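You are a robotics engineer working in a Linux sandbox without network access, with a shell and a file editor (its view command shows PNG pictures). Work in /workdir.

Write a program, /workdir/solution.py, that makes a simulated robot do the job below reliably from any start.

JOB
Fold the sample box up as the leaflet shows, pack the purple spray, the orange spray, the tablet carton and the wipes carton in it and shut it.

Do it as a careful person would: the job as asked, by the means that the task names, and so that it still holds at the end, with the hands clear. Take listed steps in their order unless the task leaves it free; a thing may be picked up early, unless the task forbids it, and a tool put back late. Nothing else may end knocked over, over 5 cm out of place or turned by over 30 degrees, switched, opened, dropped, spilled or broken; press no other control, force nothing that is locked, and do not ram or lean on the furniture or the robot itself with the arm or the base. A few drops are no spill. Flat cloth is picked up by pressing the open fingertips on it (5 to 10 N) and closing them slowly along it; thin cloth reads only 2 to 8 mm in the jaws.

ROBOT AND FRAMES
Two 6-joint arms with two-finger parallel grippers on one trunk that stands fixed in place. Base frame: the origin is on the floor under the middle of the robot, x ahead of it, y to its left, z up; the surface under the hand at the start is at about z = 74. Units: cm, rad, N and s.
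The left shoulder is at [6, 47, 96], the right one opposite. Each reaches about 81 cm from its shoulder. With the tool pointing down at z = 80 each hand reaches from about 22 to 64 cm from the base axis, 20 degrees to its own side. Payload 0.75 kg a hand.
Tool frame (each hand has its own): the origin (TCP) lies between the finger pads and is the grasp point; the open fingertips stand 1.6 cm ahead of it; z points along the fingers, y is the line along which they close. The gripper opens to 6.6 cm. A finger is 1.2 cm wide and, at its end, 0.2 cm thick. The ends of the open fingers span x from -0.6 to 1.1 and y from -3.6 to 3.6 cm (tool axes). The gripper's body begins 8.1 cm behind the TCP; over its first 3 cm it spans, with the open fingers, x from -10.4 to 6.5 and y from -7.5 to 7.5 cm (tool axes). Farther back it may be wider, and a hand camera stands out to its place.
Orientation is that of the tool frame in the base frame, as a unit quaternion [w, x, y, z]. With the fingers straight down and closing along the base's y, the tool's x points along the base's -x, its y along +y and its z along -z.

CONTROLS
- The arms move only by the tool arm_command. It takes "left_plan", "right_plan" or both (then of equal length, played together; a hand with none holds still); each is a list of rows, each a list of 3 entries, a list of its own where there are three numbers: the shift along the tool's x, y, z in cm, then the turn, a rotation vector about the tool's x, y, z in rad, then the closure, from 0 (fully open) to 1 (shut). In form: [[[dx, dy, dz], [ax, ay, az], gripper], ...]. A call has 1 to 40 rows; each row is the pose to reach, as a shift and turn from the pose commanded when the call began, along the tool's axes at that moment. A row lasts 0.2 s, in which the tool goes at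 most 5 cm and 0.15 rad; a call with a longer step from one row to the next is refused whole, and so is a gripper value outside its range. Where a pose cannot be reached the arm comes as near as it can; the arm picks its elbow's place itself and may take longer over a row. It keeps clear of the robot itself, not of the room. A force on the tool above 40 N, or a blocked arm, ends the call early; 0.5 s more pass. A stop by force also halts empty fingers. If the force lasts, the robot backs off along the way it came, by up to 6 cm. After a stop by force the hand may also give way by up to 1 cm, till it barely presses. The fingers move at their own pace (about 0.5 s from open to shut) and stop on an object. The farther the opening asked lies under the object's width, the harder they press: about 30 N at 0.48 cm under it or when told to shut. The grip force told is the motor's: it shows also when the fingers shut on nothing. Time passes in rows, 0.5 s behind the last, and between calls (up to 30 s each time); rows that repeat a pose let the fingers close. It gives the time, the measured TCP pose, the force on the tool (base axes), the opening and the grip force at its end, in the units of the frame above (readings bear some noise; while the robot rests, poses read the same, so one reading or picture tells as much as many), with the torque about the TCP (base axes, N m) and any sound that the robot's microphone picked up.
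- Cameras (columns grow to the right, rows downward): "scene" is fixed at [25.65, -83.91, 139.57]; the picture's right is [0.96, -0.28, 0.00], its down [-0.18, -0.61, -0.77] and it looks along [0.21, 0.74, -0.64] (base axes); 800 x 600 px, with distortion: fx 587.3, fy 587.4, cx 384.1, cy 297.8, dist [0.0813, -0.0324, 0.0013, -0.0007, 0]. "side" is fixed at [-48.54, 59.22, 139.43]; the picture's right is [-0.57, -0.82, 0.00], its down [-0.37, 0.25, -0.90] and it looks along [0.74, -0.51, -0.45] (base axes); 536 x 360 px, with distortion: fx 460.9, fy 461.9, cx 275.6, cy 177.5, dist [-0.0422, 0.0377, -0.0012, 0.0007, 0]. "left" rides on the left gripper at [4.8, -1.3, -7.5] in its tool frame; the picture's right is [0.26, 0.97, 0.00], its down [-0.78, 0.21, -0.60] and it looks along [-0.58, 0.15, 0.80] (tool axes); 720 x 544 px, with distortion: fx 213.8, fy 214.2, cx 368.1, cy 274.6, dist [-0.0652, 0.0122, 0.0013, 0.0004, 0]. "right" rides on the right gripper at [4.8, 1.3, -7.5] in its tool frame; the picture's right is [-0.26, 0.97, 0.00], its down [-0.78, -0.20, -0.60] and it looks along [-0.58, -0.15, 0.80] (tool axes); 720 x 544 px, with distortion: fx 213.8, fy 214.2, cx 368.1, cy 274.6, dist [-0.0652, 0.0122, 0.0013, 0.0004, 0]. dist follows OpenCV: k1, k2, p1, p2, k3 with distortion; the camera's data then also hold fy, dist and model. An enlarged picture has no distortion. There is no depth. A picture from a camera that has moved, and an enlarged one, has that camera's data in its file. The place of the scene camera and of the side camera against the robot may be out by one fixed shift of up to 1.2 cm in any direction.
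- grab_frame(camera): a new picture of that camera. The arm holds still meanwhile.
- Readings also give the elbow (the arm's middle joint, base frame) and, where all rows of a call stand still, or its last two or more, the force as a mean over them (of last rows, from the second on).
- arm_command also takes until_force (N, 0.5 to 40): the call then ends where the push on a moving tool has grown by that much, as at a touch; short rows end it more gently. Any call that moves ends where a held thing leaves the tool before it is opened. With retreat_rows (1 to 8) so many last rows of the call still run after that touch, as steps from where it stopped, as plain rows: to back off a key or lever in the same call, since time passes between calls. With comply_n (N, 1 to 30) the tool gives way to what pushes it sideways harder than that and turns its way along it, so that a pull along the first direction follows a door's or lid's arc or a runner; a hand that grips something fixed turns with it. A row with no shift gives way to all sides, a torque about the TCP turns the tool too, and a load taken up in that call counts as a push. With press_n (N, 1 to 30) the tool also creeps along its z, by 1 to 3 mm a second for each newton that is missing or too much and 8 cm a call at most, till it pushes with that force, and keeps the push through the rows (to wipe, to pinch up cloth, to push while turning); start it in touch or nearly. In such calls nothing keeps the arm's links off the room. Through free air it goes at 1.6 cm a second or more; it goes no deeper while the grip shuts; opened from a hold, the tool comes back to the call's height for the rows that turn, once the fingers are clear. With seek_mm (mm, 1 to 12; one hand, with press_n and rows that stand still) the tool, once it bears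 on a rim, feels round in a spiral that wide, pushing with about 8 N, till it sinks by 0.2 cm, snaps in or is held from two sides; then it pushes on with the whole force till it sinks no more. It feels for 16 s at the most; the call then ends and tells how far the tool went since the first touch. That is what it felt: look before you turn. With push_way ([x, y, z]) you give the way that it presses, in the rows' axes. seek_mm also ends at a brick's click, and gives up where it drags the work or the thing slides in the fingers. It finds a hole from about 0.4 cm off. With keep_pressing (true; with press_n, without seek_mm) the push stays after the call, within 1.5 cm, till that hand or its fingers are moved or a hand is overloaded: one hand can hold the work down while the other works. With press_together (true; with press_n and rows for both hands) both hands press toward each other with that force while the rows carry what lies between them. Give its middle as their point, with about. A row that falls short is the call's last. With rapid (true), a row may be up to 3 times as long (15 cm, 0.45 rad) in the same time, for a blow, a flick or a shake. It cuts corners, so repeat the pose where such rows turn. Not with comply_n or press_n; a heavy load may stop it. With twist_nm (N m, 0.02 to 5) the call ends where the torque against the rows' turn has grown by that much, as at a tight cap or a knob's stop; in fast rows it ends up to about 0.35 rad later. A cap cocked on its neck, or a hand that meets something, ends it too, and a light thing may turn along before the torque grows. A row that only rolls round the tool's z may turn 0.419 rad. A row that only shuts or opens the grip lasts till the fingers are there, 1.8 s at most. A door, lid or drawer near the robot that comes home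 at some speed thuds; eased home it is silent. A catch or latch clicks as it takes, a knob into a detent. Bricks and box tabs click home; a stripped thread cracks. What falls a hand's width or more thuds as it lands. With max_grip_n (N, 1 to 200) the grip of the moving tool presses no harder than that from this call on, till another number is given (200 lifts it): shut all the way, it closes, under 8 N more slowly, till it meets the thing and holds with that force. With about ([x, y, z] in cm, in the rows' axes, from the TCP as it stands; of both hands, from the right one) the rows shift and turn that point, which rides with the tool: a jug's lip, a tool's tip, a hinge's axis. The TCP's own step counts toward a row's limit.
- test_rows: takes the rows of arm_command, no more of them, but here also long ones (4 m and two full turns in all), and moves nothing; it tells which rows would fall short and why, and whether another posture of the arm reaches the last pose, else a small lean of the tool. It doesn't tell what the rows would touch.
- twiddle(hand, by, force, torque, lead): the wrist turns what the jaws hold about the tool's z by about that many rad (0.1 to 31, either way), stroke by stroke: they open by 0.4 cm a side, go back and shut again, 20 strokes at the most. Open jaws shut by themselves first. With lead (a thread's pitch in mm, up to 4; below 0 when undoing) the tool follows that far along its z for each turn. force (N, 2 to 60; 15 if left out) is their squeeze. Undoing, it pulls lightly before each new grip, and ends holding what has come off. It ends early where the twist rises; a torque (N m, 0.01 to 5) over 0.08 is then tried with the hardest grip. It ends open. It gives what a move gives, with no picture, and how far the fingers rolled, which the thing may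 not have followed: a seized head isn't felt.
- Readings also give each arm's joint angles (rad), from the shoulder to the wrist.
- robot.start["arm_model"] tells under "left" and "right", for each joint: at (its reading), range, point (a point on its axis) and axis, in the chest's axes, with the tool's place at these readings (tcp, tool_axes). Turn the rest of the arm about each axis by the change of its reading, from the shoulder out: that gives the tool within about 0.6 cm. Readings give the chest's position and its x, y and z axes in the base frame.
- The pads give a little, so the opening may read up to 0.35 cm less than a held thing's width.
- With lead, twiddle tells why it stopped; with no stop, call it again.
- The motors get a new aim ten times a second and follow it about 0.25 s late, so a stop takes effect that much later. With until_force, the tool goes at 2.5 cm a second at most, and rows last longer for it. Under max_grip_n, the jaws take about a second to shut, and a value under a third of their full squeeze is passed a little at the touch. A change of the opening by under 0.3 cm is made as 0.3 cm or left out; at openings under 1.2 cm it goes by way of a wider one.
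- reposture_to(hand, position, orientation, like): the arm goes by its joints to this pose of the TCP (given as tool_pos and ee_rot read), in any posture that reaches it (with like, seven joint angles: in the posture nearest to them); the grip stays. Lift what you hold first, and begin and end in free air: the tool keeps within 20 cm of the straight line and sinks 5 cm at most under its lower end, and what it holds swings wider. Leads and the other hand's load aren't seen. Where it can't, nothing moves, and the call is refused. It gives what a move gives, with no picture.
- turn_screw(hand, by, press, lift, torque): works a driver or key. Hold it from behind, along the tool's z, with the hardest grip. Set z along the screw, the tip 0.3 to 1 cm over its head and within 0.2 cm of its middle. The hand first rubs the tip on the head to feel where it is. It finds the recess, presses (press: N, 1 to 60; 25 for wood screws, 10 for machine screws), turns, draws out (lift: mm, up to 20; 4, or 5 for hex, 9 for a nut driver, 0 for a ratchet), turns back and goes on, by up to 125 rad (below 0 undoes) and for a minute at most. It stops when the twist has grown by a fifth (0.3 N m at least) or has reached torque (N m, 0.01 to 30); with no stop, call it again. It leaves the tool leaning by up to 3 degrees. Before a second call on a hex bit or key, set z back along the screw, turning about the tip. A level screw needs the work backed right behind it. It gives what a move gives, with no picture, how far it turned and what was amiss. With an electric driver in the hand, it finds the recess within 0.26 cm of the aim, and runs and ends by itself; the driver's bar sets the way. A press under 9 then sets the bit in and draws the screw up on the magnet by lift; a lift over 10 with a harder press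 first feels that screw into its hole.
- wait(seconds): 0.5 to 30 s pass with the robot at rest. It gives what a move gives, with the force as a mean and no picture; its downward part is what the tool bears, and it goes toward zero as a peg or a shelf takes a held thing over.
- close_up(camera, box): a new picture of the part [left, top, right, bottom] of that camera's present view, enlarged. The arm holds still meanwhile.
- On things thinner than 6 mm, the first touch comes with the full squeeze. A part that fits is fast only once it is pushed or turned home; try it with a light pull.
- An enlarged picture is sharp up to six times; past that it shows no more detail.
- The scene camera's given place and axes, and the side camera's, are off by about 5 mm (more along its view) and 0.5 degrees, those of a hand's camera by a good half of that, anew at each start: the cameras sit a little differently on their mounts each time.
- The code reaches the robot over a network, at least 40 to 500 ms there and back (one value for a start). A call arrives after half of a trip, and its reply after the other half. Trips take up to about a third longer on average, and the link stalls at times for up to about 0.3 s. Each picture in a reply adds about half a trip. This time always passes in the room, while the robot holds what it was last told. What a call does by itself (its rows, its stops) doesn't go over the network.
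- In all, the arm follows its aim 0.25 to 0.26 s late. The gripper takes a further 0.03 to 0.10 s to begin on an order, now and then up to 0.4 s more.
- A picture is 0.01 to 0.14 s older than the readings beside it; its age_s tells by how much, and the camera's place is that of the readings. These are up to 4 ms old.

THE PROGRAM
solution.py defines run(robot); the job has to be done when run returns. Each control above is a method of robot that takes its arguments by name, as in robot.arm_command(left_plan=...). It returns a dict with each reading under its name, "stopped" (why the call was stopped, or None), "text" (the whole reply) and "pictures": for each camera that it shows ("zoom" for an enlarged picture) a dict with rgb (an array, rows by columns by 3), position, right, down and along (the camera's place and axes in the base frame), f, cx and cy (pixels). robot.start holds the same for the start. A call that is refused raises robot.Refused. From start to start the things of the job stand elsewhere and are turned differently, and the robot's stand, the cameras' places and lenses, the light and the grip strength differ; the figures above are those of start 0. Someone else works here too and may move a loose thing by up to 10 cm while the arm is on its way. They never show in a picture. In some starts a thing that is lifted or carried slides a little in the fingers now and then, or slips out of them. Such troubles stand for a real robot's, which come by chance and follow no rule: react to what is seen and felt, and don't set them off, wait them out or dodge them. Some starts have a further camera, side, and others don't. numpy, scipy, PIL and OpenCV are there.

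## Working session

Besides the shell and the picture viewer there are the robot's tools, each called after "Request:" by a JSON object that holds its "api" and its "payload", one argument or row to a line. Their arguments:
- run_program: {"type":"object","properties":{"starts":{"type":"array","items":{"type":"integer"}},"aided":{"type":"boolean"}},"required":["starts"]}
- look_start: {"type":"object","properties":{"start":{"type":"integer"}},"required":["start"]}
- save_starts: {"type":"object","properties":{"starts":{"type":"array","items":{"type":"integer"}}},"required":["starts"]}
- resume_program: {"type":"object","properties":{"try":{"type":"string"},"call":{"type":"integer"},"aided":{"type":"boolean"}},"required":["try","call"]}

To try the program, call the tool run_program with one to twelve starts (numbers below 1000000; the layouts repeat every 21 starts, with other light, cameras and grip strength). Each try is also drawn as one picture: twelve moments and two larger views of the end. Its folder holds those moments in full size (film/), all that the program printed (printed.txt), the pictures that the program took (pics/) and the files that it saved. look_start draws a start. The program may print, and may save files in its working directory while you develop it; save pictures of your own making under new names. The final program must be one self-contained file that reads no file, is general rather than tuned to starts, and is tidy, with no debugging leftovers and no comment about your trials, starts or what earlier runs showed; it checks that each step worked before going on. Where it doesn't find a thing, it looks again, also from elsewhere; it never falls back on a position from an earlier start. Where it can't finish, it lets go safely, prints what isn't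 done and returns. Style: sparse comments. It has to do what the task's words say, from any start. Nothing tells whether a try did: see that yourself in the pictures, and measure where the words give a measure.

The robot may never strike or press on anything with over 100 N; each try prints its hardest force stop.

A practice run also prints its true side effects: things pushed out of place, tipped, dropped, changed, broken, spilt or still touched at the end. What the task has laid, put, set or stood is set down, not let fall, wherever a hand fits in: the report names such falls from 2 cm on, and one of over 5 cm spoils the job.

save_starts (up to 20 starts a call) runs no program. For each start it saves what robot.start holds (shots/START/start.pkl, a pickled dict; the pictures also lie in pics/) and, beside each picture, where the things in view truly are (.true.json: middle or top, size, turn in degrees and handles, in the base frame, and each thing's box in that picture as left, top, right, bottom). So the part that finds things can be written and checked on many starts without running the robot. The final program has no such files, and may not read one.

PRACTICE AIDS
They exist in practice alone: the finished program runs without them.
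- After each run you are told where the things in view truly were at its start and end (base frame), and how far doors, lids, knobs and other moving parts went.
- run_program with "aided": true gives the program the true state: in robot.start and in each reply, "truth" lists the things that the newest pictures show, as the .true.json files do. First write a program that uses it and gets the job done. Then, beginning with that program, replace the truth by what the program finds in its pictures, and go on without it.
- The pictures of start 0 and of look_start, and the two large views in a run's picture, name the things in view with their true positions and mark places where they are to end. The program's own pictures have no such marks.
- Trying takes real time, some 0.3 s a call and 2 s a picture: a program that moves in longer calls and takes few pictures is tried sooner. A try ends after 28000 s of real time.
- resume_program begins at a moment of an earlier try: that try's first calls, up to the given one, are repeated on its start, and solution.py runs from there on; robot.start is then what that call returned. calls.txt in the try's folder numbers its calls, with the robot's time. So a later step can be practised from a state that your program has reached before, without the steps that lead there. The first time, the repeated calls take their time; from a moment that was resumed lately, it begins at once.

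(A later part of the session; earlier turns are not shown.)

```bash
cd /workdir && ls && wc -l src/*.py exp/*.py && cat b.sh && cat src/a_math.py && cat src/b_arm.py
```

```text
b.sh
build.sh
exp
mock.py
pics
runs
shots
solution.py
src
start0
tmp
tools_montage.py
   59 src/a_math.py
  193 src/b_arm.py
  157 src/c_box.py
  175 src/f_plan.py
  339 src/g_fold.py
   17 exp/base.py
   81 exp/bot.py
   11 exp/d1.py
   18 exp/e1.py
   25 exp/e10.py
    8 exp/e11.py
   27 exp/e12.py
   10 exp/e13.py
   23 exp/e2.py
   22 exp/e3.py
   26 exp/e4.py
   23 exp/e5.py
   14 exp/e6.py
   20 exp/e7.py
   18 exp/e8.py
   27 exp/e9.py
   31 exp/kin.py
   10 exp/m1.py
   24 exp/m2.py
   22 exp/m3.py
   34 exp/m4.py
   20 exp/m5.py
   31 exp/truth_eyes.py
 1465 total
#!/bin/bash
cd /workdir; cat src/a_math.py src/b_arm.py src/c_box.py src/f_plan.py src/g_fold.py exp/truth_eyes.py "$@" > solution.py
import functools
import itertools
from collections import namedtuple

import cv2
import numpy as np
from scipy.optimize import least_squares
from scipy.spatial import ConvexHull
from scipy.spatial.transform import Rotation

HANDS = ('left', 'right')
TABLE = 74.0
OPEN = 6.6
EX, EY, UP = np.eye(3)


class Trouble(Exception):
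    """A step cannot be done as planned."""


class Stopped(Trouble):
    """A move did not run to its end."""


def unit(v):
    v = np.asarray(v, float)
    return v / np.linalg.norm(v)


def turn(vector):
    return cv2.Rodrigues(np.asarray(vector, float))[0]


def about(axis, degrees):
    return turn(np.asarray(axis, float) * np.radians(degrees))


def rotvec(R):
    return Rotation.from_matrix(R).as_rotvec()


def frame(z, y):
    z = unit(z)
    y = unit(y - z * (y @ z))
    return np.column_stack([np.cross(y, z), y, z])


def sind(a):
    return np.sin(np.radians(a))


def cosd(a):
    return np.cos(np.radians(a))


def wrap(degrees, period=360):
    return (degrees + period / 2) % period - period / 2


# ---------------------------------------------------------------- arms

Pose = namedtuple('Pose', 'p R w push', defaults=(OPEN, (0, 0, 0)))
MOST_READING = 33.0
TIP_Z, TIP_X, TIP_HALF, TIP_THICK, FACE_LEAN = 1.6, 0.25, 0.58, 0.2, 0.1


def tip_pose(point, R, w, side=0, push=(0, 0, 0)):
    """Pose that puts the lowest corner of a fingertip (side -1 or 1; 0: between them) at point."""
    x = TIP_X - TIP_HALF * np.clip(R[2, 0] / 0.05, -1, 1)
    return Pose(point - R @ [x, side * (w / 2 + TIP_THICK), TIP_Z], R, w, push)


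def blend(a, b, f):
    return Pose(a.p + (b.p - a.p) * f, a.R @ turn(rotvec(a.R.T @ b.R) * f), a.w + (b.w - a.w) * f,
                np.add(a.push, np.subtract(b.push, a.push) * f))


def between(start, way, step, swing):
    """The poses of way with as many put between that no step is longer than step and swing."""
    rows = []
    for goal in way:
        n = max(np.linalg.norm(goal.p - start.p) / step, np.linalg.norm(rotvec(start.R.T @ goal.R)) / swing,
                np.linalg.norm(np.subtract(goal.push, start.push)) / 7, abs(goal.w - start.w) / 1.5, 1)
        n = int(np.ceil(n - 1e-6))
        rows += [blend(start, goal, (i + 1) / n) for i in range(n)]
        start = goal
    return rows


class Arm:
    """Kinematics of one arm, its calibration, and what its soft joints have to be told."""
    UPPER, CRANK, FORE, HAND = np.hypot(30, 6), np.arctan2(6, 30), 30.0, 20.0
    LOW = np.array([-3.054, -1.815, 0.035, -3.054, -1.832, -3.054])
    HIGH = np.array([3.054, 1.221, 3.106, 3.054, 2.199, 3.054])
    PLAY = np.array([2.5, 18, 8.3, 3.3, 4.8, 3.8]) / 1000
    STIFF = np.array([300, 200, 420, 90, 140, 20])

    def __init__(self, hand):
        self.hand = hand
        self.side = 1 if hand == 'left' else -1
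        self.base = np.array([6.0, 47.0 * self.side, 96.0])
        self.sign = np.array([-self.side, 1, 1, -self.side, 1, -self.side])
        self.calibrate(np.zeros(12))
        self.q = self.goal = self.want = self.told = None
        self.lag, self.bias = np.zeros(6), np.zeros(6)

    def calibrate(self, errors):
        """errors: joint offsets (rad), shift (cm) and tilt (rad) of the arm's foot."""
        self.offsets, self.shift, self.tilt = errors[:6], errors[6:9], turn(errors[9:12])

    def chain(self, q):
        a = q * self.sign
        R1 = turn(UP * a[0])
        elbow = self.base + R1 @ [np.sin(a[1] + self.CRANK), 0, np.cos(a[1] + self.CRANK)] * self.UPPER
        R3 = R1 @ turn(EY * (a[1] + a[2]))
        wrist = elbow + R3[:, 2] * self.FORE
        R4 = R3 @ turn(UP * a[3])
        R = R4 @ turn(EY * a[4]) @ turn(UP * a[5])
        axes = np.array([UP, R1[:, 1], R1[:, 1], R3[:, 2], R4[:, 1], R[:, 2]]) * self.sign[:, None]
        return wrist + R[:, 2] * self.HAND, R, axes, np.array([self.base, self.base, elbow, wrist, wrist, wrist])

    def place(self, q):
        """Where the tool truly is at these joint readings."""
        p, R = self.chain(q + self.offsets)[:2]
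        return self.base + self.shift + self.tilt @ (p - self.base), self.tilt @ R

    def solve(self, p, R):
        """Joint readings that truly put the tool there (nan out of reach); takes stacks of poses."""
        R = self.tilt.T @ R
        x, y, z = np.moveaxis((p - self.shift - self.base) @ self.tilt - R[..., 2] * self.HAND, -1, 0)
        c = (x * x + y * y + z * z - self.UPPER ** 2 - self.FORE ** 2) / (2 * self.UPPER * self.FORE)
        bend, waist = np.arccos(np.where(np.abs(c) <= 1, c, np.nan)), np.arctan2(y, x)
        rise = np.arctan2(np.hypot(x, y), z) - np.arctan2(self.FORE * np.sin(bend), self.UPPER + self.FORE * c)
        cw, sw, cf, sf = np.cos(waist), np.sin(waist), np.cos(rise + bend), np.sin(rise + bend)
        forearm = np.stack([cw * cf, sw * cf, -sf, -sw, cw, 0 * cw, cw * sf, sw * sf, cf], -1)
        M = forearm.reshape(x.shape + (3, 3)) @ R
        q = [waist, rise - self.CRANK, bend + self.CRANK, np.arctan2(M[..., 1, 2], M[..., 0, 2]),
             np.arccos(np.clip(M[..., 2, 2], -1, 1)), np.arctan2(M[..., 2, 1], -M[..., 2, 0])]
        return np.stack(q, -1) * self.sign - self.offsets

    def slack(self, q):
        """How far (rad) the joints are from their stops and from a straight wrist."""
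        room = np.minimum(np.minimum(q - self.LOW, self.HIGH - q).min(-1), q[..., 4] - 0.3)
        return np.nan_to_num(room, nan=-1.0)

    def sag(self, q):
        _, R, axes, _ = self.chain(q)
        hand = axes @ np.cross(UP, R[:, 2])
        upper, fore = np.sin(q[1] + self.CRANK), np.sin(q[1] + q[2])
        return np.array([0, 21 * upper + 12.5 * fore, 5.5 * fore, 8 * hand[3], 5 * hand[4], 0]) / 1000

    def aim(self, pose):
        """The pose to command next, allowing for sag, friction and the push that is wanted."""
        q = self.solve(pose.p, pose.R)
        if self.slack(q) < 0:
            raise Trouble(f'the {self.hand} arm cannot reach {np.round(pose.p)}')
        p, R, axes, points = self.chain(q)
        levers = np.cross(axes, p + R[:, 2] * TIP_Z - points) / 100
        q = q + levers @ pose.push / self.STIFF
        moving = np.abs(q - self.goal) > 0.001
        self.lag[moving] = np.sign(q - self.goal)[moving]
        self.goal[moving] = q[moving]
        spare, force = np.zeros(6), np.linalg.norm(pose.push)
        if force > 1:
            way = np.divide(pose.push, force)
            friction = np.linalg.solve(np.hstack([levers, axes]), self.PLAY * self.STIFF * self.lag)[:3]
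            along = friction @ way
            room = np.sqrt(max(MOST_READING ** 2 - friction @ friction + along ** 2, 0)) - along - force
            spare = levers @ way * max(min(np.clip(-along, 0, max(force - 12, 0)), room), -force / 4) / self.STIFF
        self.want = pose
        self.expect = np.linalg.solve(np.hstack([levers, axes]), (self.PLAY * self.lag + spare) * self.STIFF)[:3] + pose.push #DEBUG
        return self.chain(self.goal + spare - self.sag(q) - self.bias + self.PLAY * self.lag)[:2]


class Body:
    """Both arms and the calls that move them."""

    def __init__(self, robot):
        self.robot = robot
        self.arm = {h: Arm(h) for h in HANDS}
        self.read(robot.start)

    def read(self, reply):
        self.reply = reply
        for h, arm in self.arm.items():
            arm.q = np.delete(reply[h + '_joint angles'], 2)

    def opening(self, hand):
        return self.reply[hand + '_opening']

    def squeeze(self, hand):
        return self.reply[hand + '_finger_force']

    def pose(self, hand):
        return Pose(*self.arm[hand].place(self.arm[hand].q), self.opening(hand))

    def rezero(self, hand):
        """Command an absolute pose at the arm's present place, since rows count from the last command."""
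        arm = self.arm[hand]
        q = np.clip(arm.q - arm.sag(arm.q), arm.LOW + 0.005, arm.HIGH - 0.005)
        p, R = arm.chain(q)[:2]
        try:
            self.read(self.robot.reposture_to(
                hand=hand, position=p.tolist(), like=np.insert(q, 2, 0).tolist(),
                orientation=np.roll(Rotation.from_matrix(R).as_quat(), 1).tolist()))
        except self.robot.Refused:
            pass
        w = arm.want.w if arm.want else self.opening(hand)
        arm.told, arm.goal, arm.want = (p, R), arm.q.copy(), self.pose(hand)._replace(w=w)
        arm.lag, arm.bias = np.clip((q + arm.sag(q) - arm.q) / arm.PLAY, -1, 1), np.zeros(6)

    def move(self, ways, step=2.0, swing=0.09, **options):
        """Take each hand through its list of poses."""
        for h in ways:
            if self.arm[h].told is None:
                self.rezero(h)
        rows = {h: between(self.arm[h].want, way, step, swing) for h, way in ways.items()}
        count = max(map(len, rows.values()))
        try:
            aims = {h: [(*self.arm[h].aim(r), r.w) for r in rows[h] + rows[h][-1:] * (count - len(rows[h]))]
                    for h in ways}
            for i in range(0, count, 40):
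                self.send({h: aims[h][i:i + 40] for h in ways}, options)
        except Trouble:
            for h in ways:
                self.arm[h].told = None
            raise

    def send(self, aims, options):
        plans = {}
        for h, rows in aims.items():
            p0, R0 = self.arm[h].told
            plans[h + '_plan'] = [[(R0.T @ (p - p0)).tolist(), rotvec(R0.T @ R).tolist(),
                                   float(np.clip(1 - w / OPEN, 0, 1))] for p, R, w in rows]
        try:
            verdict = self.robot.test_rows(**plans)
            if any('fall short' in key for key in verdict):
                raise Stopped('a move would fall short: ' + verdict['text'])
            self.read(self.robot.arm_command(**plans, **options))
        except self.robot.Refused as why:
            raise Stopped(f'a move was refused: {why}')
        if self.reply['stopped']:
            raise Stopped(f"a move was stopped: {self.reply['stopped']}")
        for h, rows in aims.items():
            self.arm[h].told = rows[-1][:2]

    def trim(self, hand):
        """Learn by how much the joints have missed their goal in free air."""
        arm = self.arm[hand]
        arm.bias += np.clip(arm.q - arm.goal, -0.015, 0.015)
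```

```bash
cd /workdir && cat src/c_box.py && cat src/f_plan.py
```

```text
# ---------------------------------------------------------------- the box and the hand as shapes

CARD = 0.3
Panel = namedtuple('Panel', 'parent hinge out outline')


def box_panels():
    """The blank, laid flat: +y is the front, -y the lid; '+' names the side at +x."""
    def whole(half):
        return half + [(-x, y) for x, y in half[::-1]]

    spec = {
        'floor': (None, (0, 0), (0, 0), whole([(9.65, -8.15), (9.65, 8.15)])),
        'front': ('floor', (0, 8.15), (0, 1), whole([(9.7, 8.15), (9.7, 12.95)])),
        'rim': ('front', (0, 12.95), (0, 1), whole([(9.35, 12.95), (9.3, 13.64)])),
        'inner': ('rim', (0, 13.64), (0, 1), whole([(9.3, 13.64), (9.0, 18.2), (6.9, 18.2), (6.8, 18.48),
                                                    (3.8, 18.48), (3.67, 18.2)])),
        'back': ('floor', (0, -8.15), (0, -1), whole([(9.7, -8.15), (9.7, -12.98)])),
        'lid': ('back', (0, -12.98), (0, -1), whole([(9.18, -12.98), (9.18, -28.3)])),
        'flap': ('lid', (0, -28.3), (0, -1), whole([(8.65, -28.3), (7.5, -32.25)])),
    }
    paired = {
        'side': ('floor', (9.65, 0), (1, 0), [(9.65, -7.83), (14.42, -7.83), (14.42, 7.83), (9.65, 7.83)]),
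        'fore ear': ('side', (12, 7.83), (0, 1), [(9.9, 7.83), (14.2, 7.83), (14.2, 11.7), (13.2, 13.72), (9.9, 13.72)]),
        'rear ear': ('side', (12, -7.83), (0, -1),
                     [(9.9, -7.83), (14.2, -7.83), (14.2, -11.45), (13.2, -13.4), (9.9, -13.4)]),
        'wing': ('lid', (9.18, -22), (1, 0), [(9.18, -13.0), (11.5, -15.3), (13.1, -18), (13.1, -26.1), (9.18, -27.6)]),
    }
    for name, (parent, hinge, out, outline) in paired.items():
        for mark, m in (('+', (1, 1)), ('-', (-1, 1))):
            spec[name + mark] = (parent + mark * (parent == 'side'), np.multiply(hinge, m), np.multiply(out, m),
                                 np.multiply(outline, m))
    panels = {}
    for name, (parent, hinge, out, outline) in spec.items():
        outline = np.array(outline, float)
        if cv2.contourArea(outline.astype('f4'), True) < 0:
            outline = outline[::-1]
        panels[name] = Panel(parent, np.array([*hinge, CARD / 2]), np.array([*out, 0.0]),
                             np.column_stack([outline, np.full(len(outline), CARD / 2)]))
    return panels


def panel_points(panel):
    corners = panel.outline
    points = [np.linspace(a, b, int(np.linalg.norm(b - a) / 0.5) + 1, endpoint=False)
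              for a, b in zip(corners, np.roll(corners, -1, 0))]
    low, high = corners.min(0), corners.max(0)
    inside = [(x, y, CARD / 2) for x in np.arange(low[0] + 1, high[0], 1.2) for y in np.arange(low[1] + 1, high[1], 1.2)
              if cv2.pointPolygonTest(corners[:, :2].astype('f4'), (x, y), False) > 0]
    return np.vstack(points + [np.reshape(inside, (-1, 3))])


PANELS = box_panels()
PANEL_POINTS = {name: panel_points(panel) for name, panel in PANELS.items()}
CREASES = [name for name in PANELS if name != 'floor']


@functools.lru_cache(256)
def panel_frames(angles):
    """For each panel (R, t) from the flat blank into the box's frame."""
    frames = {'floor': (np.eye(3), np.zeros(3))}
    for name, angle in zip(CREASES, angles):
        panel = PANELS[name]
        R, t = frames[panel.parent]
        fold = about(np.cross(panel.out, UP), angle)
        frames[name] = (R @ fold, R @ (panel.hinge - fold @ panel.hinge) + t)
    return frames


class Box:
    """Where the box stands and how far each crease is folded (degrees)."""

    def __init__(self, x, y, yaw, angles=None):
        self.x, self.y, self.yaw = x, y, yaw
        self.angles = dict(angles or dict.fromkeys(CREASES, 0.0))

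    @property
    def origin(self):
        return np.array([self.x, self.y, TABLE])

    @property
    def R(self):
        return about(UP, self.yaw)

    def world(self, points):
        return np.asarray(points) @ self.R.T + self.origin

    def local(self, points):
        return (np.asarray(points) - self.origin) @ self.R

    def poses(self, poses):
        R = self.R
        return [Pose(R @ a.p + self.origin, R @ a.R, a.w, R @ a.push) for a in poses]

    def folded(self, change):
        return Box(self.x, self.y, self.yaw, {**self.angles, **change})

    def frames(self):
        return panel_frames(tuple(self.angles[name] for name in CREASES))

    def at(self, name, flat):
        R, t = self.frames[name]
        return np.asarray(flat) @ R.T + t

    def points(self, names=PANELS):
        return np.vstack([self.at(name, PANEL_POINTS[name]) for name in names])

    def top(self):
        return self.points()[:, 2].max()


def block(xs, ys, zs):
    return np.array(list(itertools.product(xs, ys, zs)), float)


FINGER = np.vstack([block((TIP_X - TIP_HALF, TIP_X + TIP_HALF), (0, TIP_THICK), (TIP_Z,)),
                    block((-2.6, 2.4), (0.55, 2.45), (-3.8,)), block((-2.95, 2.85), (0.7, 2.7), (-5.3,)),
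                    block((-2.0, 2.0), (0.9, 2.8), (-7.8,))])
HOUSING = [block((-1.9, 1.9), (-7.6, 7.6), (-7.7, -10.3)), block((-3.4, 3.4), (-7.6, 7.6), (-9.8, -10.3)),
           block((1.8, 6.5), (-2.7, 2.7), (-7.3, -9.9)), block((-4.2, 3.2), (-3.6, 3.6), (-9.0, -23.0)),
           np.vstack([block((-10.2,), (-2.4, 2.4), (-9.8,)), block((-11.4,), (-2.4, 2.4), (-12.2,)),
                      block((-7.4, -4.0), (-2.4, 2.4), (-14.2,)), block((-4.0,), (-2.4, 2.4), (-11.5,))])]
FINGER_FACES = ConvexHull(FINGER).equations
HOUSING_FACES = [ConvexHull(part).equations for part in HOUSING]
HOUSING_POINTS = np.vstack(HOUSING)
HOUSING_CLOUD = np.unique([(a + b) / 2 for part in HOUSING for a in part for b in part], axis=0)


def finger_corners(w):
    one = FINGER + [0, w / 2, 0]
    return np.vstack([one, one * [1, -1, 1]])


def finger_gap(pose, points):
    """About how far the nearest of the points is from the fingers (below 0: inside)."""
    local = (points - pose.p) @ pose.R
    local[:, 1] = np.abs(local[:, 1]) - pose.w / 2
    return (local @ FINGER_FACES[:, :3].T + FINGER_FACES[:, 3]).max(1).min(initial=99)


def housing_gap(pose, points):
    local = (points - pose.p) @ pose.R
    local = local[(local[:, 2] < -2) & (np.abs(local[:, :2]) < 16).all(1)]
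    return min((local @ faces[:, :3].T + faces[:, 3]).max(1).min(initial=99) for faces in HOUSING_FACES)


def hands_gap(a, b):
    """About how far two hands are from each other."""
    gaps = []
    for one, other in ((a, b), (b, a)):
        points = np.vstack([finger_corners(one.w), HOUSING_CLOUD]) @ one.R.T + one.p
        gaps += [housing_gap(other, points), finger_gap(other, points)]
    return min(gaps)


# ---------------------------------------------------------------- choosing and reaching a way to work

Option = namedtuple('Option', 'cost poses folds touches pin args reach', defaults=([], None, None, 57.0))
Choice = namedtuple('Choice', 'hand option hold shift')
PLATFORM_X, PLATFORM_TOP = 16.5, 86.5
LEANS = (0, 12, -12, 24, -24, 34, -34, 42, -42)
DOWN = frame(-UP, EY)


def other(hand):
    return HANDS[hand == 'left']


def attitudes(leans):
    """(lean, orientation) of a hand that points down, leaning and spun every way."""
    return [(lean, about([cosd(heading), sind(heading), 0], lean) @ about(UP, spin) @ DOWN) for lean in leans
            for heading in range(0, 360 if lean else 1, 45) for spin in range(0, 360, 45)]


def hand_corners(pose):
    return np.vstack([finger_corners(pose.w), HOUSING_POINTS]) @ pose.R.T + pose.p


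def shifted(pose, by):
    return pose._replace(p=pose.p + by, push=(0, 0, 0))


def lifted(pose, height):
    """The pose raised till no part of the hand is lower than height."""
    return shifted(pose, UP * max(0.0, height - hand_corners(pose)[:, 2].min()))


def standing(point, R, w=0.0):
    """The pose whose fingertips just stand on point."""
    pose = Pose(point - R @ [TIP_X, 0, TIP_Z], R, w)
    return shifted(pose, UP * (point[2] - (finger_corners(w) @ R[2]).min() - pose.p[2]))


class Planner:
    """Picks the hands, their leans and, if need be, a better place for the box; takes the hands there."""

    def __init__(self, body):
        self.body = body
        self.box = self.home = self.table_edge = None
        self.things = np.zeros((0, 3))

    def clear_height(self):
        return max(self.box.top, 4.0) + 2.5

    def hover(self, pose):
        return lifted(pose, self.clear_height())

    def clears_box(self, option):
        others = [n for n in PANELS if n not in option.touches]
        steps = list(zip(option.poses, option.folds))
        for pose, folds in (steps[0], steps[-1]):
            steps += [(blend(pose, self.hover(pose), f), folds) for f in (0.25, 0.5, 0.75)]
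        for pose, folds in steps:
            box = self.box.folded(folds)
            raised = box.points(others)
            if ((HOUSING_POINTS @ pose.R[2]).min() + pose.p[2] < 1.3 or housing_gap(pose, box.points()) < 0.8
                    or finger_gap(pose, raised[raised[:, 2] > 0.5]) < 0.3):
                return False
        return True

    def clears_room(self, poses):
        for pose in poses:
            corners = hand_corners(pose)
            beyond = self.home.local(corners)
            if ((corners[:, 0] < PLATFORM_X) & (corners[:, 2] < PLATFORM_TOP)).any():
                return False
            if (beyond[:, 0] > 16.0 + 0.4 * beyond[:, 2]).any():
                return False
            if len(self.things) and min(housing_gap(pose, self.things), finger_gap(pose, self.things)) < 0.5:
                return False
        return True

    def strain(self, hand, poses, shifts, reach):
        """For each shift of the poses, how near the arm comes to its limits (inf: beyond them)."""
        arm = self.body.arm[hand]
        p = np.array([a.p for a in poses]) + shifts[:, None]
        q = arm.solve(p, np.broadcast_to([a.R for a in poses], p.shape + (3,)))
        slack = arm.slack(q).min(1)
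        smooth = (np.abs(np.diff(q, axis=1)) < 2.0).all((1, 2))
        span = (Arm.UPPER + Arm.FORE) * np.cos((q[..., 2] - Arm.CRANK) / 2)
        beyond = np.maximum(span[:, 1:-1].max(1) - reach, span.max(1) - 58.5)
        cost = (np.maximum(0.25 - slack, 0) * 6) ** 2 + (np.maximum(beyond + 6, 0) / 4) ** 2
        return np.where((slack > 0.06) & smooth & (beyond < 0), cost, np.inf)

    def places(self):
        """Shifts of the box that keep it on ground that it has covered or toward the robot."""
        points = self.box.world(self.box.points()[::3])
        shifts = [np.zeros(3)]
        for x, y in itertools.product(np.arange(-15, 13, 1.5), range(-10, 11, 2)):
            shift = self.home.R @ [x, y, 0]
            there = self.home.local(points + shift)
            centre = self.box.origin + shift
            if (np.hypot(x, y) > 1 and there[:, 0].max() < 15.0 and -33.5 < there[:, 1].min()
                    and there[:, 1].max() < 18.6 and centre[0] > self.table_edge + 5 and points[:, 0].min() + shift[0] > 12):
                if not len(self.things) or np.linalg.norm(
                        (points + shift)[:, None, :2] - self.things[::4, :2], axis=2).min() > 1.2:
                    shifts.append(shift)
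        return np.array(shifts)

    def ranked(self, hand, options, shifts, toll):
        """(cost for each shift, option, its poses in the room) of the options in reach, the cheapest first."""
        found = []
        for option in options:
            placed = self.box.poses([self.hover(option.poses[0]), *option.poses, self.hover(option.poses[-1])])
            cost = option.cost + toll + self.strain(hand, placed, shifts, option.reach)
            if option.pin is not None:
                cost[self.box.world(option.pin)[0] + shifts[:, 0] < self.table_edge + 1] = np.inf
            if np.isfinite(cost.min()):
                found.append((cost, option, placed))
        return sorted(found, key=lambda entry: entry[0].min())

    def usable(self, ranked, most):
        return list(itertools.islice((entry for entry in ranked if self.clears_box(entry[1])), most))

    def choose(self, options, hands=HANDS, holds=(), may_shift=True):
        """The best way to do one of the options, with the other hand at one of the holds if any are given."""
        shifts = self.places() if may_shift else np.zeros((1, 3))
        toll = np.where(shifts.any(1), 1.5 + 0.15 * np.linalg.norm(shifts, axis=1), 0)
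        pairs = []
        for hand in hands:
            work = self.usable(self.ranked(hand, options, shifts, toll), 60 if holds else 20)
            rest = self.usable(self.ranked(other(hand), holds, shifts, 0), 90) if holds and work else [(0, None, [])]
            pairs += [(a[0] + b[0], hand, a, b) for a in work for b in rest]
        best, choice = np.inf, None
        for cost, hand, (_, option, placed), (_, hold, held) in sorted(pairs, key=lambda pair: pair[0].min()):
            if cost.min() >= best:
                break
            if hold and any(hands_gap(a, b) < 2.5 for b in held[:2] for a in placed):
                continue
            for k in np.argsort(cost)[:12]:
                if cost[k] < best and self.clears_room([shifted(a, shifts[k]) for a in placed + held]):
                    best, choice = cost[k], Choice(hand, option, hold, shifts[k])
        if not choice:
            raise Trouble('no hand can get there')
        return choice

    def go(self, hand, poses, **options):
        """Move through poses that are given in the box's frame."""
        self.body.move({hand: self.box.poses(poses)}, **options)

    def route(self, hand, goal):
        """A way to a pose in free air, by the joints and over the box."""
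        arm = self.body.arm[hand]
        height = TABLE + (self.clear_height() if self.box else 15.0) - 0.3
        start = lifted(self.body.pose(hand), height)
        a, b = arm.solve(start.p, start.R), arm.solve(goal.p, goal.R)
        if min(arm.slack(a), arm.slack(b)) < 0:
            raise Trouble(f'the {hand} arm cannot get over the box')
        steps = np.linspace(0, 1, int(np.abs(b - a).max() / 0.12) + 2)[1:-1]
        return [start] + [lifted(Pose(*arm.place(a + (b - a) * f), start.w + (goal.w - start.w) * f), height)
                          for f in steps] + [goal]

    def travel(self, hand, goal):
        self.body.rezero(hand)
        self.body.move({hand: self.route(hand, goal)}, step=4.0, swing=0.13)

    def park(self, hand):
        goal = Pose(np.array([27.0, 36.0 * self.body.arm[hand].side, 98.0]), DOWN)
        if np.linalg.norm(self.body.pose(hand).p - goal.p) > 3:
            self.travel(hand, goal)

    def come_over(self, hand, pose):
        """Bring the hand over a pose that is given in the box's frame; the other one makes way if need be."""
        goal = self.box.poses([self.hover(pose)])[0]
        there = self.body.pose(other(hand))
        if min(hands_gap(a, there) for a in self.route(hand, goal)) < 2.0:
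            self.park(other(hand))
        self.travel(hand, goal)
```

```bash
cd /workdir && cat src/g_fold.py
```

```text
# ---------------------------------------------------------------- folding

PIN_FORCE, HOLD_FORCE, FOLD_GRIP, MOST_TILT = 21.0, 16.0, 14.5, 46.0
YIELD, SET = 15.0, 0.62
FRONT_CHAIN = ['front', 'rim', 'inner']


def rest_of(bent):
    """Where a crease comes to rest after it has been bent that far."""
    return SET * max(bent - YIELD, 0)


class Section:
    """A cut across a chain of parallel creases: s runs outward from the first one, h up from the table."""

    def __init__(self, chain, along, lean, side):
        self.chain, self.along, self.lean, self.side = chain, along, lean, side
        panel = PANELS[chain[0]]
        self.out = panel.out
        self.axis = np.cross(self.out, UP)
        self.foot = panel.hinge * [1, 1, 0] + self.axis * along
        last = PANEL_POINTS[chain[-1]] - self.foot
        self.lengths = np.diff([(PANELS[name].hinge - self.foot) @ self.out for name in chain]
                               + [(last[np.abs(last @ self.axis) < 0.8] @ self.out).max()])

    def faces(self, angles):
        """Points (panel, face, place along it, s and h) on the outer and the inner face of each panel."""
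        a = np.cumsum([angles[name] for name in self.chain])
        ways, normals = np.column_stack([cosd(a), sind(a)]), np.column_stack([-sind(a), cosd(a)])
        spans = ways * self.lengths[:, None]
        middles = (np.cumsum(spans, 0) - spans + [0, CARD / 2])[:, None] + np.linspace(0, 1, 49)[:, None] * spans[:, None]
        return np.stack([middles + normals[:, None] * face for face in (-CARD / 2, CARD / 2)], 1)

    def place(self, tip, tilt, w, force=0.0):
        """The pose with the inner fingertip at tip."""
        R = about(self.axis, tilt) @ about(self.out, self.lean) @ frame(-UP, self.out * self.side)
        return tip_pose(self.foot + self.out * tip[0] + UP * tip[1], R, w, -self.side, -UP * force)

    @staticmethod
    def reach(points, tip, tilt):
        """How far points are from the inner fingertip along the jaws and up the finger."""
        s, h = (np.reshape(points, (-1, 2)) - tip).T
        return s * cosd(tilt) + h * sind(tilt), h * cosd(tilt) - s * sind(tilt)

    def width(self, points, tip, tilt):
        """The opening at which the outer finger touches."""
        across, up = self.reach(points, tip, tilt)
        return (across - TIP_THICK - FACE_LEAN * np.maximum(up, 0))[up > -0.05].max(initial=0)


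class Stroke(Section):
    """One finger pins the panel beside a crease; the other takes the flap's edge and the hand rolls over the pin."""
    LEVEL = -np.degrees(CARD / 6.0)

    def __init__(self, box, chain, along, lean, side, goal):
        super().__init__(chain, along, lean, side)
        self.start = {name: box.angles[name] for name in chain}
        faces = self.faces(self.start)
        self.flat = faces[-1, 0, -1, 1] < 1.5
        self.pin = np.array([max(self.width(faces, [0, CARD], self.LEVEL) + 0.45 - OPEN, -4.6), CARD])
        self.course = self.plan_course(max(goal - sum(self.start.values()), 2.0))
        self.bent = sum(self.start.values()) + self.course[-1][0]
        self.gained = len(chain) * rest_of(self.bent / len(chain)) - sum(self.start.values())

    def folds(self, gain):
        return {name: angle + max(gain, 0) / len(self.chain) for name, angle in self.start.items()}

    def pose(self, tilt, w, force=0.0, height=0.0):
        return self.place(self.pin + [0, height], tilt, w, force)

    def plan_course(self, rise):
        """(fold gained, tilt, opening) as the edge sticks to the finger, as far as the hand may tilt."""
        depth = self.reach(self.faces(self.start)[-1, 0, -1], self.pin, self.LEVEL)[1][0]
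        course, tilt = [], self.LEVEL
        for gain in np.linspace(0, rise, int(rise / 2.5) + 2):
            faces = self.faces(self.folds(gain))
            span = faces[-1, 0, -1] - self.pin
            sticking = np.degrees(np.arctan2(span[1], span[0]) - np.arcsin(min(depth / np.hypot(*span), 1)))
            steep = sum(self.start.values()) + gain
            tilt = max(tilt, sticking if steep < 80 else 0, min(steep - 78, tilt + 3) if gain else tilt)
            if tilt > MOST_TILT and steep - MOST_TILT < 60:
                break
            tilt = min(tilt, MOST_TILT)
            across, up = self.reach(faces[-1], self.pin, tilt)
            touch = faces[-1].reshape(-1, 2)[np.argmax(np.where(up > -0.05, across - FACE_LEAN * up, -9))]
            if gain and (np.hypot(*touch) < 2.4 or (across + FACE_LEAN * up)[up > 0].min(initial=9) < 0.5):
                break
            course.append((gain, tilt, self.width(faces, self.pin, tilt)))
        return course

    def option(self, cost):
        keys = [self.course[len(self.course) // 2], self.course[-1]]
        first = self.pose(self.LEVEL, OPEN)
        last = self.pose(*keys[1][1:], height=1.0) if self.flat else first
        poses = [first] + [self.pose(tilt, w) for _, tilt, w in keys] + [last]
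        gains = [0] + [k[0] for k in keys] + [self.gained]
        return Option(cost, poses, [self.folds(g) for g in gains], self.chain, self.foot + self.out * self.pin[0], self,
                      52.5 if self.flat else 54.5)


class FrontPush(Section):
    """One finger takes the inner wall by its edge; keys are (front fold, top fold, tilt, depth, gap, push).

    The other finger follows behind the front wall at the gap, or stays shut.
    """
    LIFT = [(0, 0, 0, 0, -9, 10), (2, 9, -3, 0, -9, 10), (6, 24, -10, 0, -9, 6), (14, 44, -18, 0.1, -9, 3),
            (28, 68, -24, 0.5, -9, 0)]
    ROLL = [(45, 90, -26, 1.3, 1.0, 0), (78, 98, -26, 1.1, 0.3, 0), (91, 100, -15, 1.0, 0, 0), (91, 122, 0, 1.0, 0, 0),
            (91, 150, 7, 1.0, 0, 0), (91, 180, 7, 1.0, 0, 0)]

    def __init__(self, box, along, lean, side):
        super().__init__(FRONT_CHAIN, along, lean, side)
        front, top = box.angles['front'], box.angles['rim'] + box.angles['inner']
        height = self.faces(box.angles)[-1, 0, -1, 1]
        self.rolls = height > 2.2
        if self.rolls:
            keys = [(front, top, -26, 1.5, -9, 0), (max(front, 24), max(top, 66), -26, 1.5, -3, 0)] + self.ROLL
        else:
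            keys = [(front, top, 0, height, -9, 10)] + [key for key in self.LIFT if key[0] + key[1] > front + top + 5]
        self.poses, self.states = [], []
        for f in np.linspace(0, len(keys) - 1, 5 * len(keys) - 4):
            front, top, tilt, depth, gap, push = [np.interp(f, range(len(keys)), column) for column in zip(*keys)]
            state = {'front': front, 'rim': top / 2, 'inner': top / 2}
            faces, steep = self.faces(state), max(front + top, 90)
            tip = faces[-1, 0, -1] - depth * np.array([cosd(steep), sind(steep)])
            tip += [(depth + CARD) * max(np.tan(np.radians(25 + tilt)), 0) * (steep == 90) - TIP_THICK * (steep > 180), 0]
            pose = self.place(tip, tilt, np.clip(self.width(faces, tip, tilt) + gap, 0, OPEN))
            self.poses.append(pose._replace(push=-self.out * push))
            self.states.append(state)
        self.poses.insert(0, shifted(self.poses[0], self.out * 0.9))
        self.states.insert(0, self.states[0])

    def option(self, cost):
        keys = [0, *range(6, len(self.poses), 5)]
        return Option(cost, [self.poses[k] for k in keys], [self.states[k] for k in keys],
                      FRONT_CHAIN + ['fore ear+', 'fore ear-'], None, self)


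def ear_pose(box, ear, angle, R, gap=0.0):
    """The pose in which the shut fingers touch an ear from outside when it stands at that angle."""
    panel, there = PANELS[ear], box.folded({ear: angle})
    point = there.at(ear, [np.sign(panel.hinge[0]) * 12.55, panel.hinge[1] + panel.out[1] * 4.2, 0])
    outward = -there.frames[ear][0][:, 2]
    pose = standing(point, R)
    tip = finger_corners(0)[finger_corners(0)[:, 2] > 0] @ R.T + pose.p
    upper = finger_corners(0)[finger_corners(0)[:, 2] == FINGER[4, 2]] @ R.T + pose.p
    part = 1.5 / np.maximum(upper[:, 2] - tip[:, 2], 1.5)
    shape = np.vstack([tip, tip + (upper - tip) * part[:, None]])
    return shifted(pose, outward * (gap - ((shape - point) @ outward).min()))


class Folder:
    def __init__(self, planner, eyes):
        self.plan, self.eyes, self.body = planner, eyes, planner.body

    def prepare(self, make_options, hands=HANDS, make_holds=list):
        """Choose how to work, move the box if that helps, come over the place and look once more."""
        for _ in range(4):
            choice = self.plan.choose(make_options(), hands, make_holds())
            if choice.shift.any():
                self.drag(choice.shift)
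                continue
            before = self.plan.box
            if choice.hold:
                self.plan.come_over(other(choice.hand), choice.hold.poses[0])
            else:
                self.plan.park(other(choice.hand))
            self.plan.come_over(choice.hand, choice.option.poses[0])
            if choice.hold:
                self.plan.come_over(other(choice.hand), choice.hold.poses[0])
            self.eyes.look(choice.hand)
            if np.linalg.norm(self.plan.box.origin - before.origin) < 1.0:
                return choice
        raise Trouble('the box does not stay where it is put')

    def attempt(self, action, *args):
        """Do a step; if a move in it is stopped, get both hands clear and look again."""
        try:
            return action(*args)
        except Stopped as why:
            print(why)
            for hand in HANDS:
                self.body.rezero(hand)
                self.let_up(hand)
            self.eyes.look(HANDS[1])

    def come_down(self, hand, pose, stop=0.8):
        self.plan.go(hand, [self.plan.hover(pose), shifted(pose, UP * stop)])
        self.body.trim(hand)

    def holds(self, spots, folds=({},)):
        """Ways to press on the floor with shut fingers."""
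        return [Option((lean / 40) ** 2 + 0.2 * rank, [standing(np.array([*spot, CARD]), R)] * len(folds), folds,
                       pin=np.array([*spot, 0.0]), reach=55.0)
                for rank, spot in enumerate(spots) for lean, R in attitudes((0, 18, 32, 44))]

    def hold_down(self, choice, force=HOLD_FORCE):
        hand, pose = other(choice.hand), choice.hold.poses[0]
        self.come_down(hand, pose)
        self.plan.go(hand, [pose, pose._replace(push=-UP * force)], step=0.5)

    def let_up(self, hand):
        pose = self.body.arm[hand].want
        self.body.move({hand: [shifted(pose, UP * 0.6), lifted(pose, TABLE + self.plan.clear_height())]})

    def drag(self, shift):
        by = shift @ self.plan.box.R
        options = []
        for spin, lean in itertools.product(range(0, 360, 45), LEANS):
            pose = standing(UP * CARD, about(UP, spin) @ about(EY, lean) @ DOWN, 5.0)
            if self.plan.clears_box(Option(0, [pose], [{}])):
                options.append(Option((lean / 30) ** 2, [pose, shifted(pose, by)], [{}]))
        hand, option, *_ = self.plan.choose(options, may_shift=False)
        start, end = option.poses
        self.plan.park(other(hand))
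        self.plan.come_over(hand, start)
        self.eyes.look(hand)
        self.come_down(hand, start)
        press = -UP * 10
        self.plan.go(hand, [start, start._replace(push=press), end._replace(push=press)], step=1.0)
        self.let_up(hand)
        self.plan.box = Box(*(self.plan.box.origin + shift)[:2], self.plan.box.yaw, self.plan.box.angles)
        self.eyes.look(hand)

    def stroke(self, chain, spots, goal, grip=FOLD_GRIP):
        """Roll a flap toward the angle goal, as far as one stroke goes."""
        def options():
            strokes = [(rank, Stroke(self.plan.box, chain, along, lean, side, goal))
                       for rank, along in enumerate(spots) for lean in LEANS for side in (1, -1)]
            return [s.option(0.1 * rank + (s.lean / 30) ** 2) for rank, s in strokes]

        hand, option, *_ = self.prepare(options)
        stroke = Stroke(self.plan.box, chain, option.args.along, option.args.lean, option.args.side, goal)
        level, course, go = stroke.LEVEL, stroke.course, self.plan.go
        self.come_down(hand, stroke.pose(level, OPEN))
        go(hand, [stroke.pose(level, OPEN), stroke.pose(level, OPEN, PIN_FORCE)], step=0.5)
        pressed = [stroke.pose(tilt, w, PIN_FORCE) for _, tilt, w in course]
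        log = ''
        if stroke.flat:
            tight = course[-1][2] - 1.0
            go(hand, [pressed[0]._replace(w=tight)], max_grip_n=8)
            tilts = np.array([tilt for _, tilt, _ in course])
            for low, high, force in ((-9, 2, 8), (2, 16, grip - 1.5), (16, 28, grip - 4.5), (28, 99, grip - 7.5)):
                part = [a._replace(w=tight) for a, tilt in zip(pressed, tilts) if low < tilt <= high]
                if part:
                    go(hand, part, max_grip_n=force)
                    log += f' {self.eyes.angle(chain):.0f}/{self.body.opening(hand)}/{self.body.squeeze(hand):.0f}N'
            w = self.body.opening(hand)
            self.body.arm[hand].want = self.body.arm[hand].want._replace(w=w)
            back = [stroke.pose(tilts[-1], min(w + more, OPEN), 12) for more in (0.3, 0.6, 0.9)]
        else:
            go(hand, [a._replace(w=a.w - 0.2) for a in pressed], max_grip_n=25)
            log += f' {self.eyes.angle(chain):.0f}/{self.body.opening(hand)}({course[-1][2]:.2f})/{self.body.squeeze(hand):.0f}N'
            back = [a._replace(push=-UP * 12) for a, c in zip(pressed, course) if c[0] > stroke.gained - 20][::-1]
            back.append(stroke.pose(level, min(back[-1].w + 0.6, OPEN), 12))
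        go(hand, back)
        self.let_up(hand)
        self.plan.box = self.plan.box.folded(stroke.folds(stroke.gained))
        self.eyes.look(hand)
        self.eyes.note(f'{hand} lean {stroke.lean} plan {stroke.bent:.0f}{log}', chain)
        return stroke.bent

    def crease(self, chain, low, high, bend):
        """Bend again and again till the creases rest between low and high degrees in all."""
        wanted = (low + high) / 2
        goal = wanted / SET + YIELD * len(chain)
        for _ in range(8):
            if sum(self.plan.box.angles[name] for name in chain) >= low:
                return
            if (self.attempt(bend, min(goal, 178)) or 0) > min(goal, 178) - 3:
                goal += (wanted - sum(self.plan.box.angles[name] for name in chain)) / SET
        raise Trouble(f'the {chain[0]} does not stay up')

    def raise_flap(self, chain, spots, low, high):
        self.crease(chain, low, high, lambda goal: self.stroke(chain, spots, goal))

    def sweep_ear(self, ear, goal):
        """One hand holds the floor down; the other's shut fingers take the ear round."""
        def sweep(R, count):
            box = self.plan.box
            angles = np.linspace(box.angles[ear], goal, count)
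            return [ear_pose(box, ear, angles[0], R, 0.9)] + [ear_pose(box, ear, a, R) for a in angles[1:]], angles

        def options():
            found = []
            for lean, R in attitudes((0, 18, 32)):
                poses, angles = sweep(R, 4)
                found.append(Option((lean / 30) ** 2, poses, [{ear: a} for a in angles], [ear], None, R))
            return found

        end = PANELS[ear].out[1]
        spots = [(0, -end * 4), (-np.sign(PANELS[ear].hinge[0]) * 4, -end * 3), (0, -end * 7), (0, 0)]
        choice = self.prepare(options, HANDS, lambda: self.holds(spots))
        self.hold_down(choice)
        poses, angles = sweep(choice.option.args, 16)
        self.come_down(choice.hand, poses[0])
        self.plan.go(choice.hand, poses, step=1.0)
        bent = self.eyes.angle([ear]), self.eyes.angle([PANELS[ear].parent])
        self.plan.go(choice.hand, [a for a, angle in zip(poses, angles) if angle > rest_of(goal) - 25][::-1], step=1.5)
        self.let_up(choice.hand)
        self.let_up(other(choice.hand))
        self.plan.box = self.plan.box.folded({ear: rest_of(goal)})
        self.eyes.look(choice.hand)
        self.eyes.note(f'{choice.hand} ear plan {goal:.0f} bent {bent}', [ear, PANELS[ear].parent])
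        return goal

    def fold_ear(self, ear):
        self.crease([ear], 76, 102, lambda goal: self.sweep_ear(ear, goal))

    def push_front(self):
        def options():
            return [FrontPush(self.plan.box, 0, lean, side).option((lean / 30) ** 2) for lean in LEANS for side in (1, -1)]

        choice = self.prepare(options, HANDS, lambda: self.holds([(0, -3), (0, -5.5), (4, -3), (-4, -3)]))
        hand, chosen = choice.hand, choice.option.args
        push = FrontPush(self.plan.box, chosen.along, chosen.lean, chosen.side)
        self.hold_down(choice, PIN_FORCE)
        self.come_down(hand, push.poses[0])
        if not push.rolls:
            self.plan.go(hand, [push.poses[0], push.poses[0]._replace(push=-UP * 3), push.poses[1]._replace(
                push=push.poses[1].push - UP * 3)], step=0.3)
        for a in range(2, len(push.poses), 5):
            self.plan.go(hand, push.poses[a:a + 5], step=1.0, max_grip_n=30)
            st = push.states[a:a + 5][-1]
            self.eyes.note(f'  {st["front"]:.0f},{st["rim"]:.0f} op {self.body.opening(hand)} N {self.body.squeeze(hand)} {self.body.reply.get("sound", "")}', FRONT_CHAIN + ['side+', 'side-', 'fore ear+', 'fore ear-'] * int(push.rolls))
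        end = push.poses[-1]
        if push.rolls:
            self.plan.go(hand, [end._replace(w=0.3)] * 3)
            self.eyes.note(f'  pinch op {self.body.opening(hand)} N {self.body.squeeze(hand)} {list(self.body.reply)[-4:]}', FRONT_CHAIN)
            self.plan.go(hand, [end._replace(w=2.2)] * 2)
        else:
            self.plan.go(hand, [shifted(end, push.out * 6)])
        self.let_up(hand)
        self.let_up(other(hand))
        self.plan.box = self.plan.box.folded({k: 90 if push.rolls else rest_of(v) for k, v in push.states[-1].items()})
        self.eyes.look(hand)
        self.eyes.note(f'{hand} front', FRONT_CHAIN)
```

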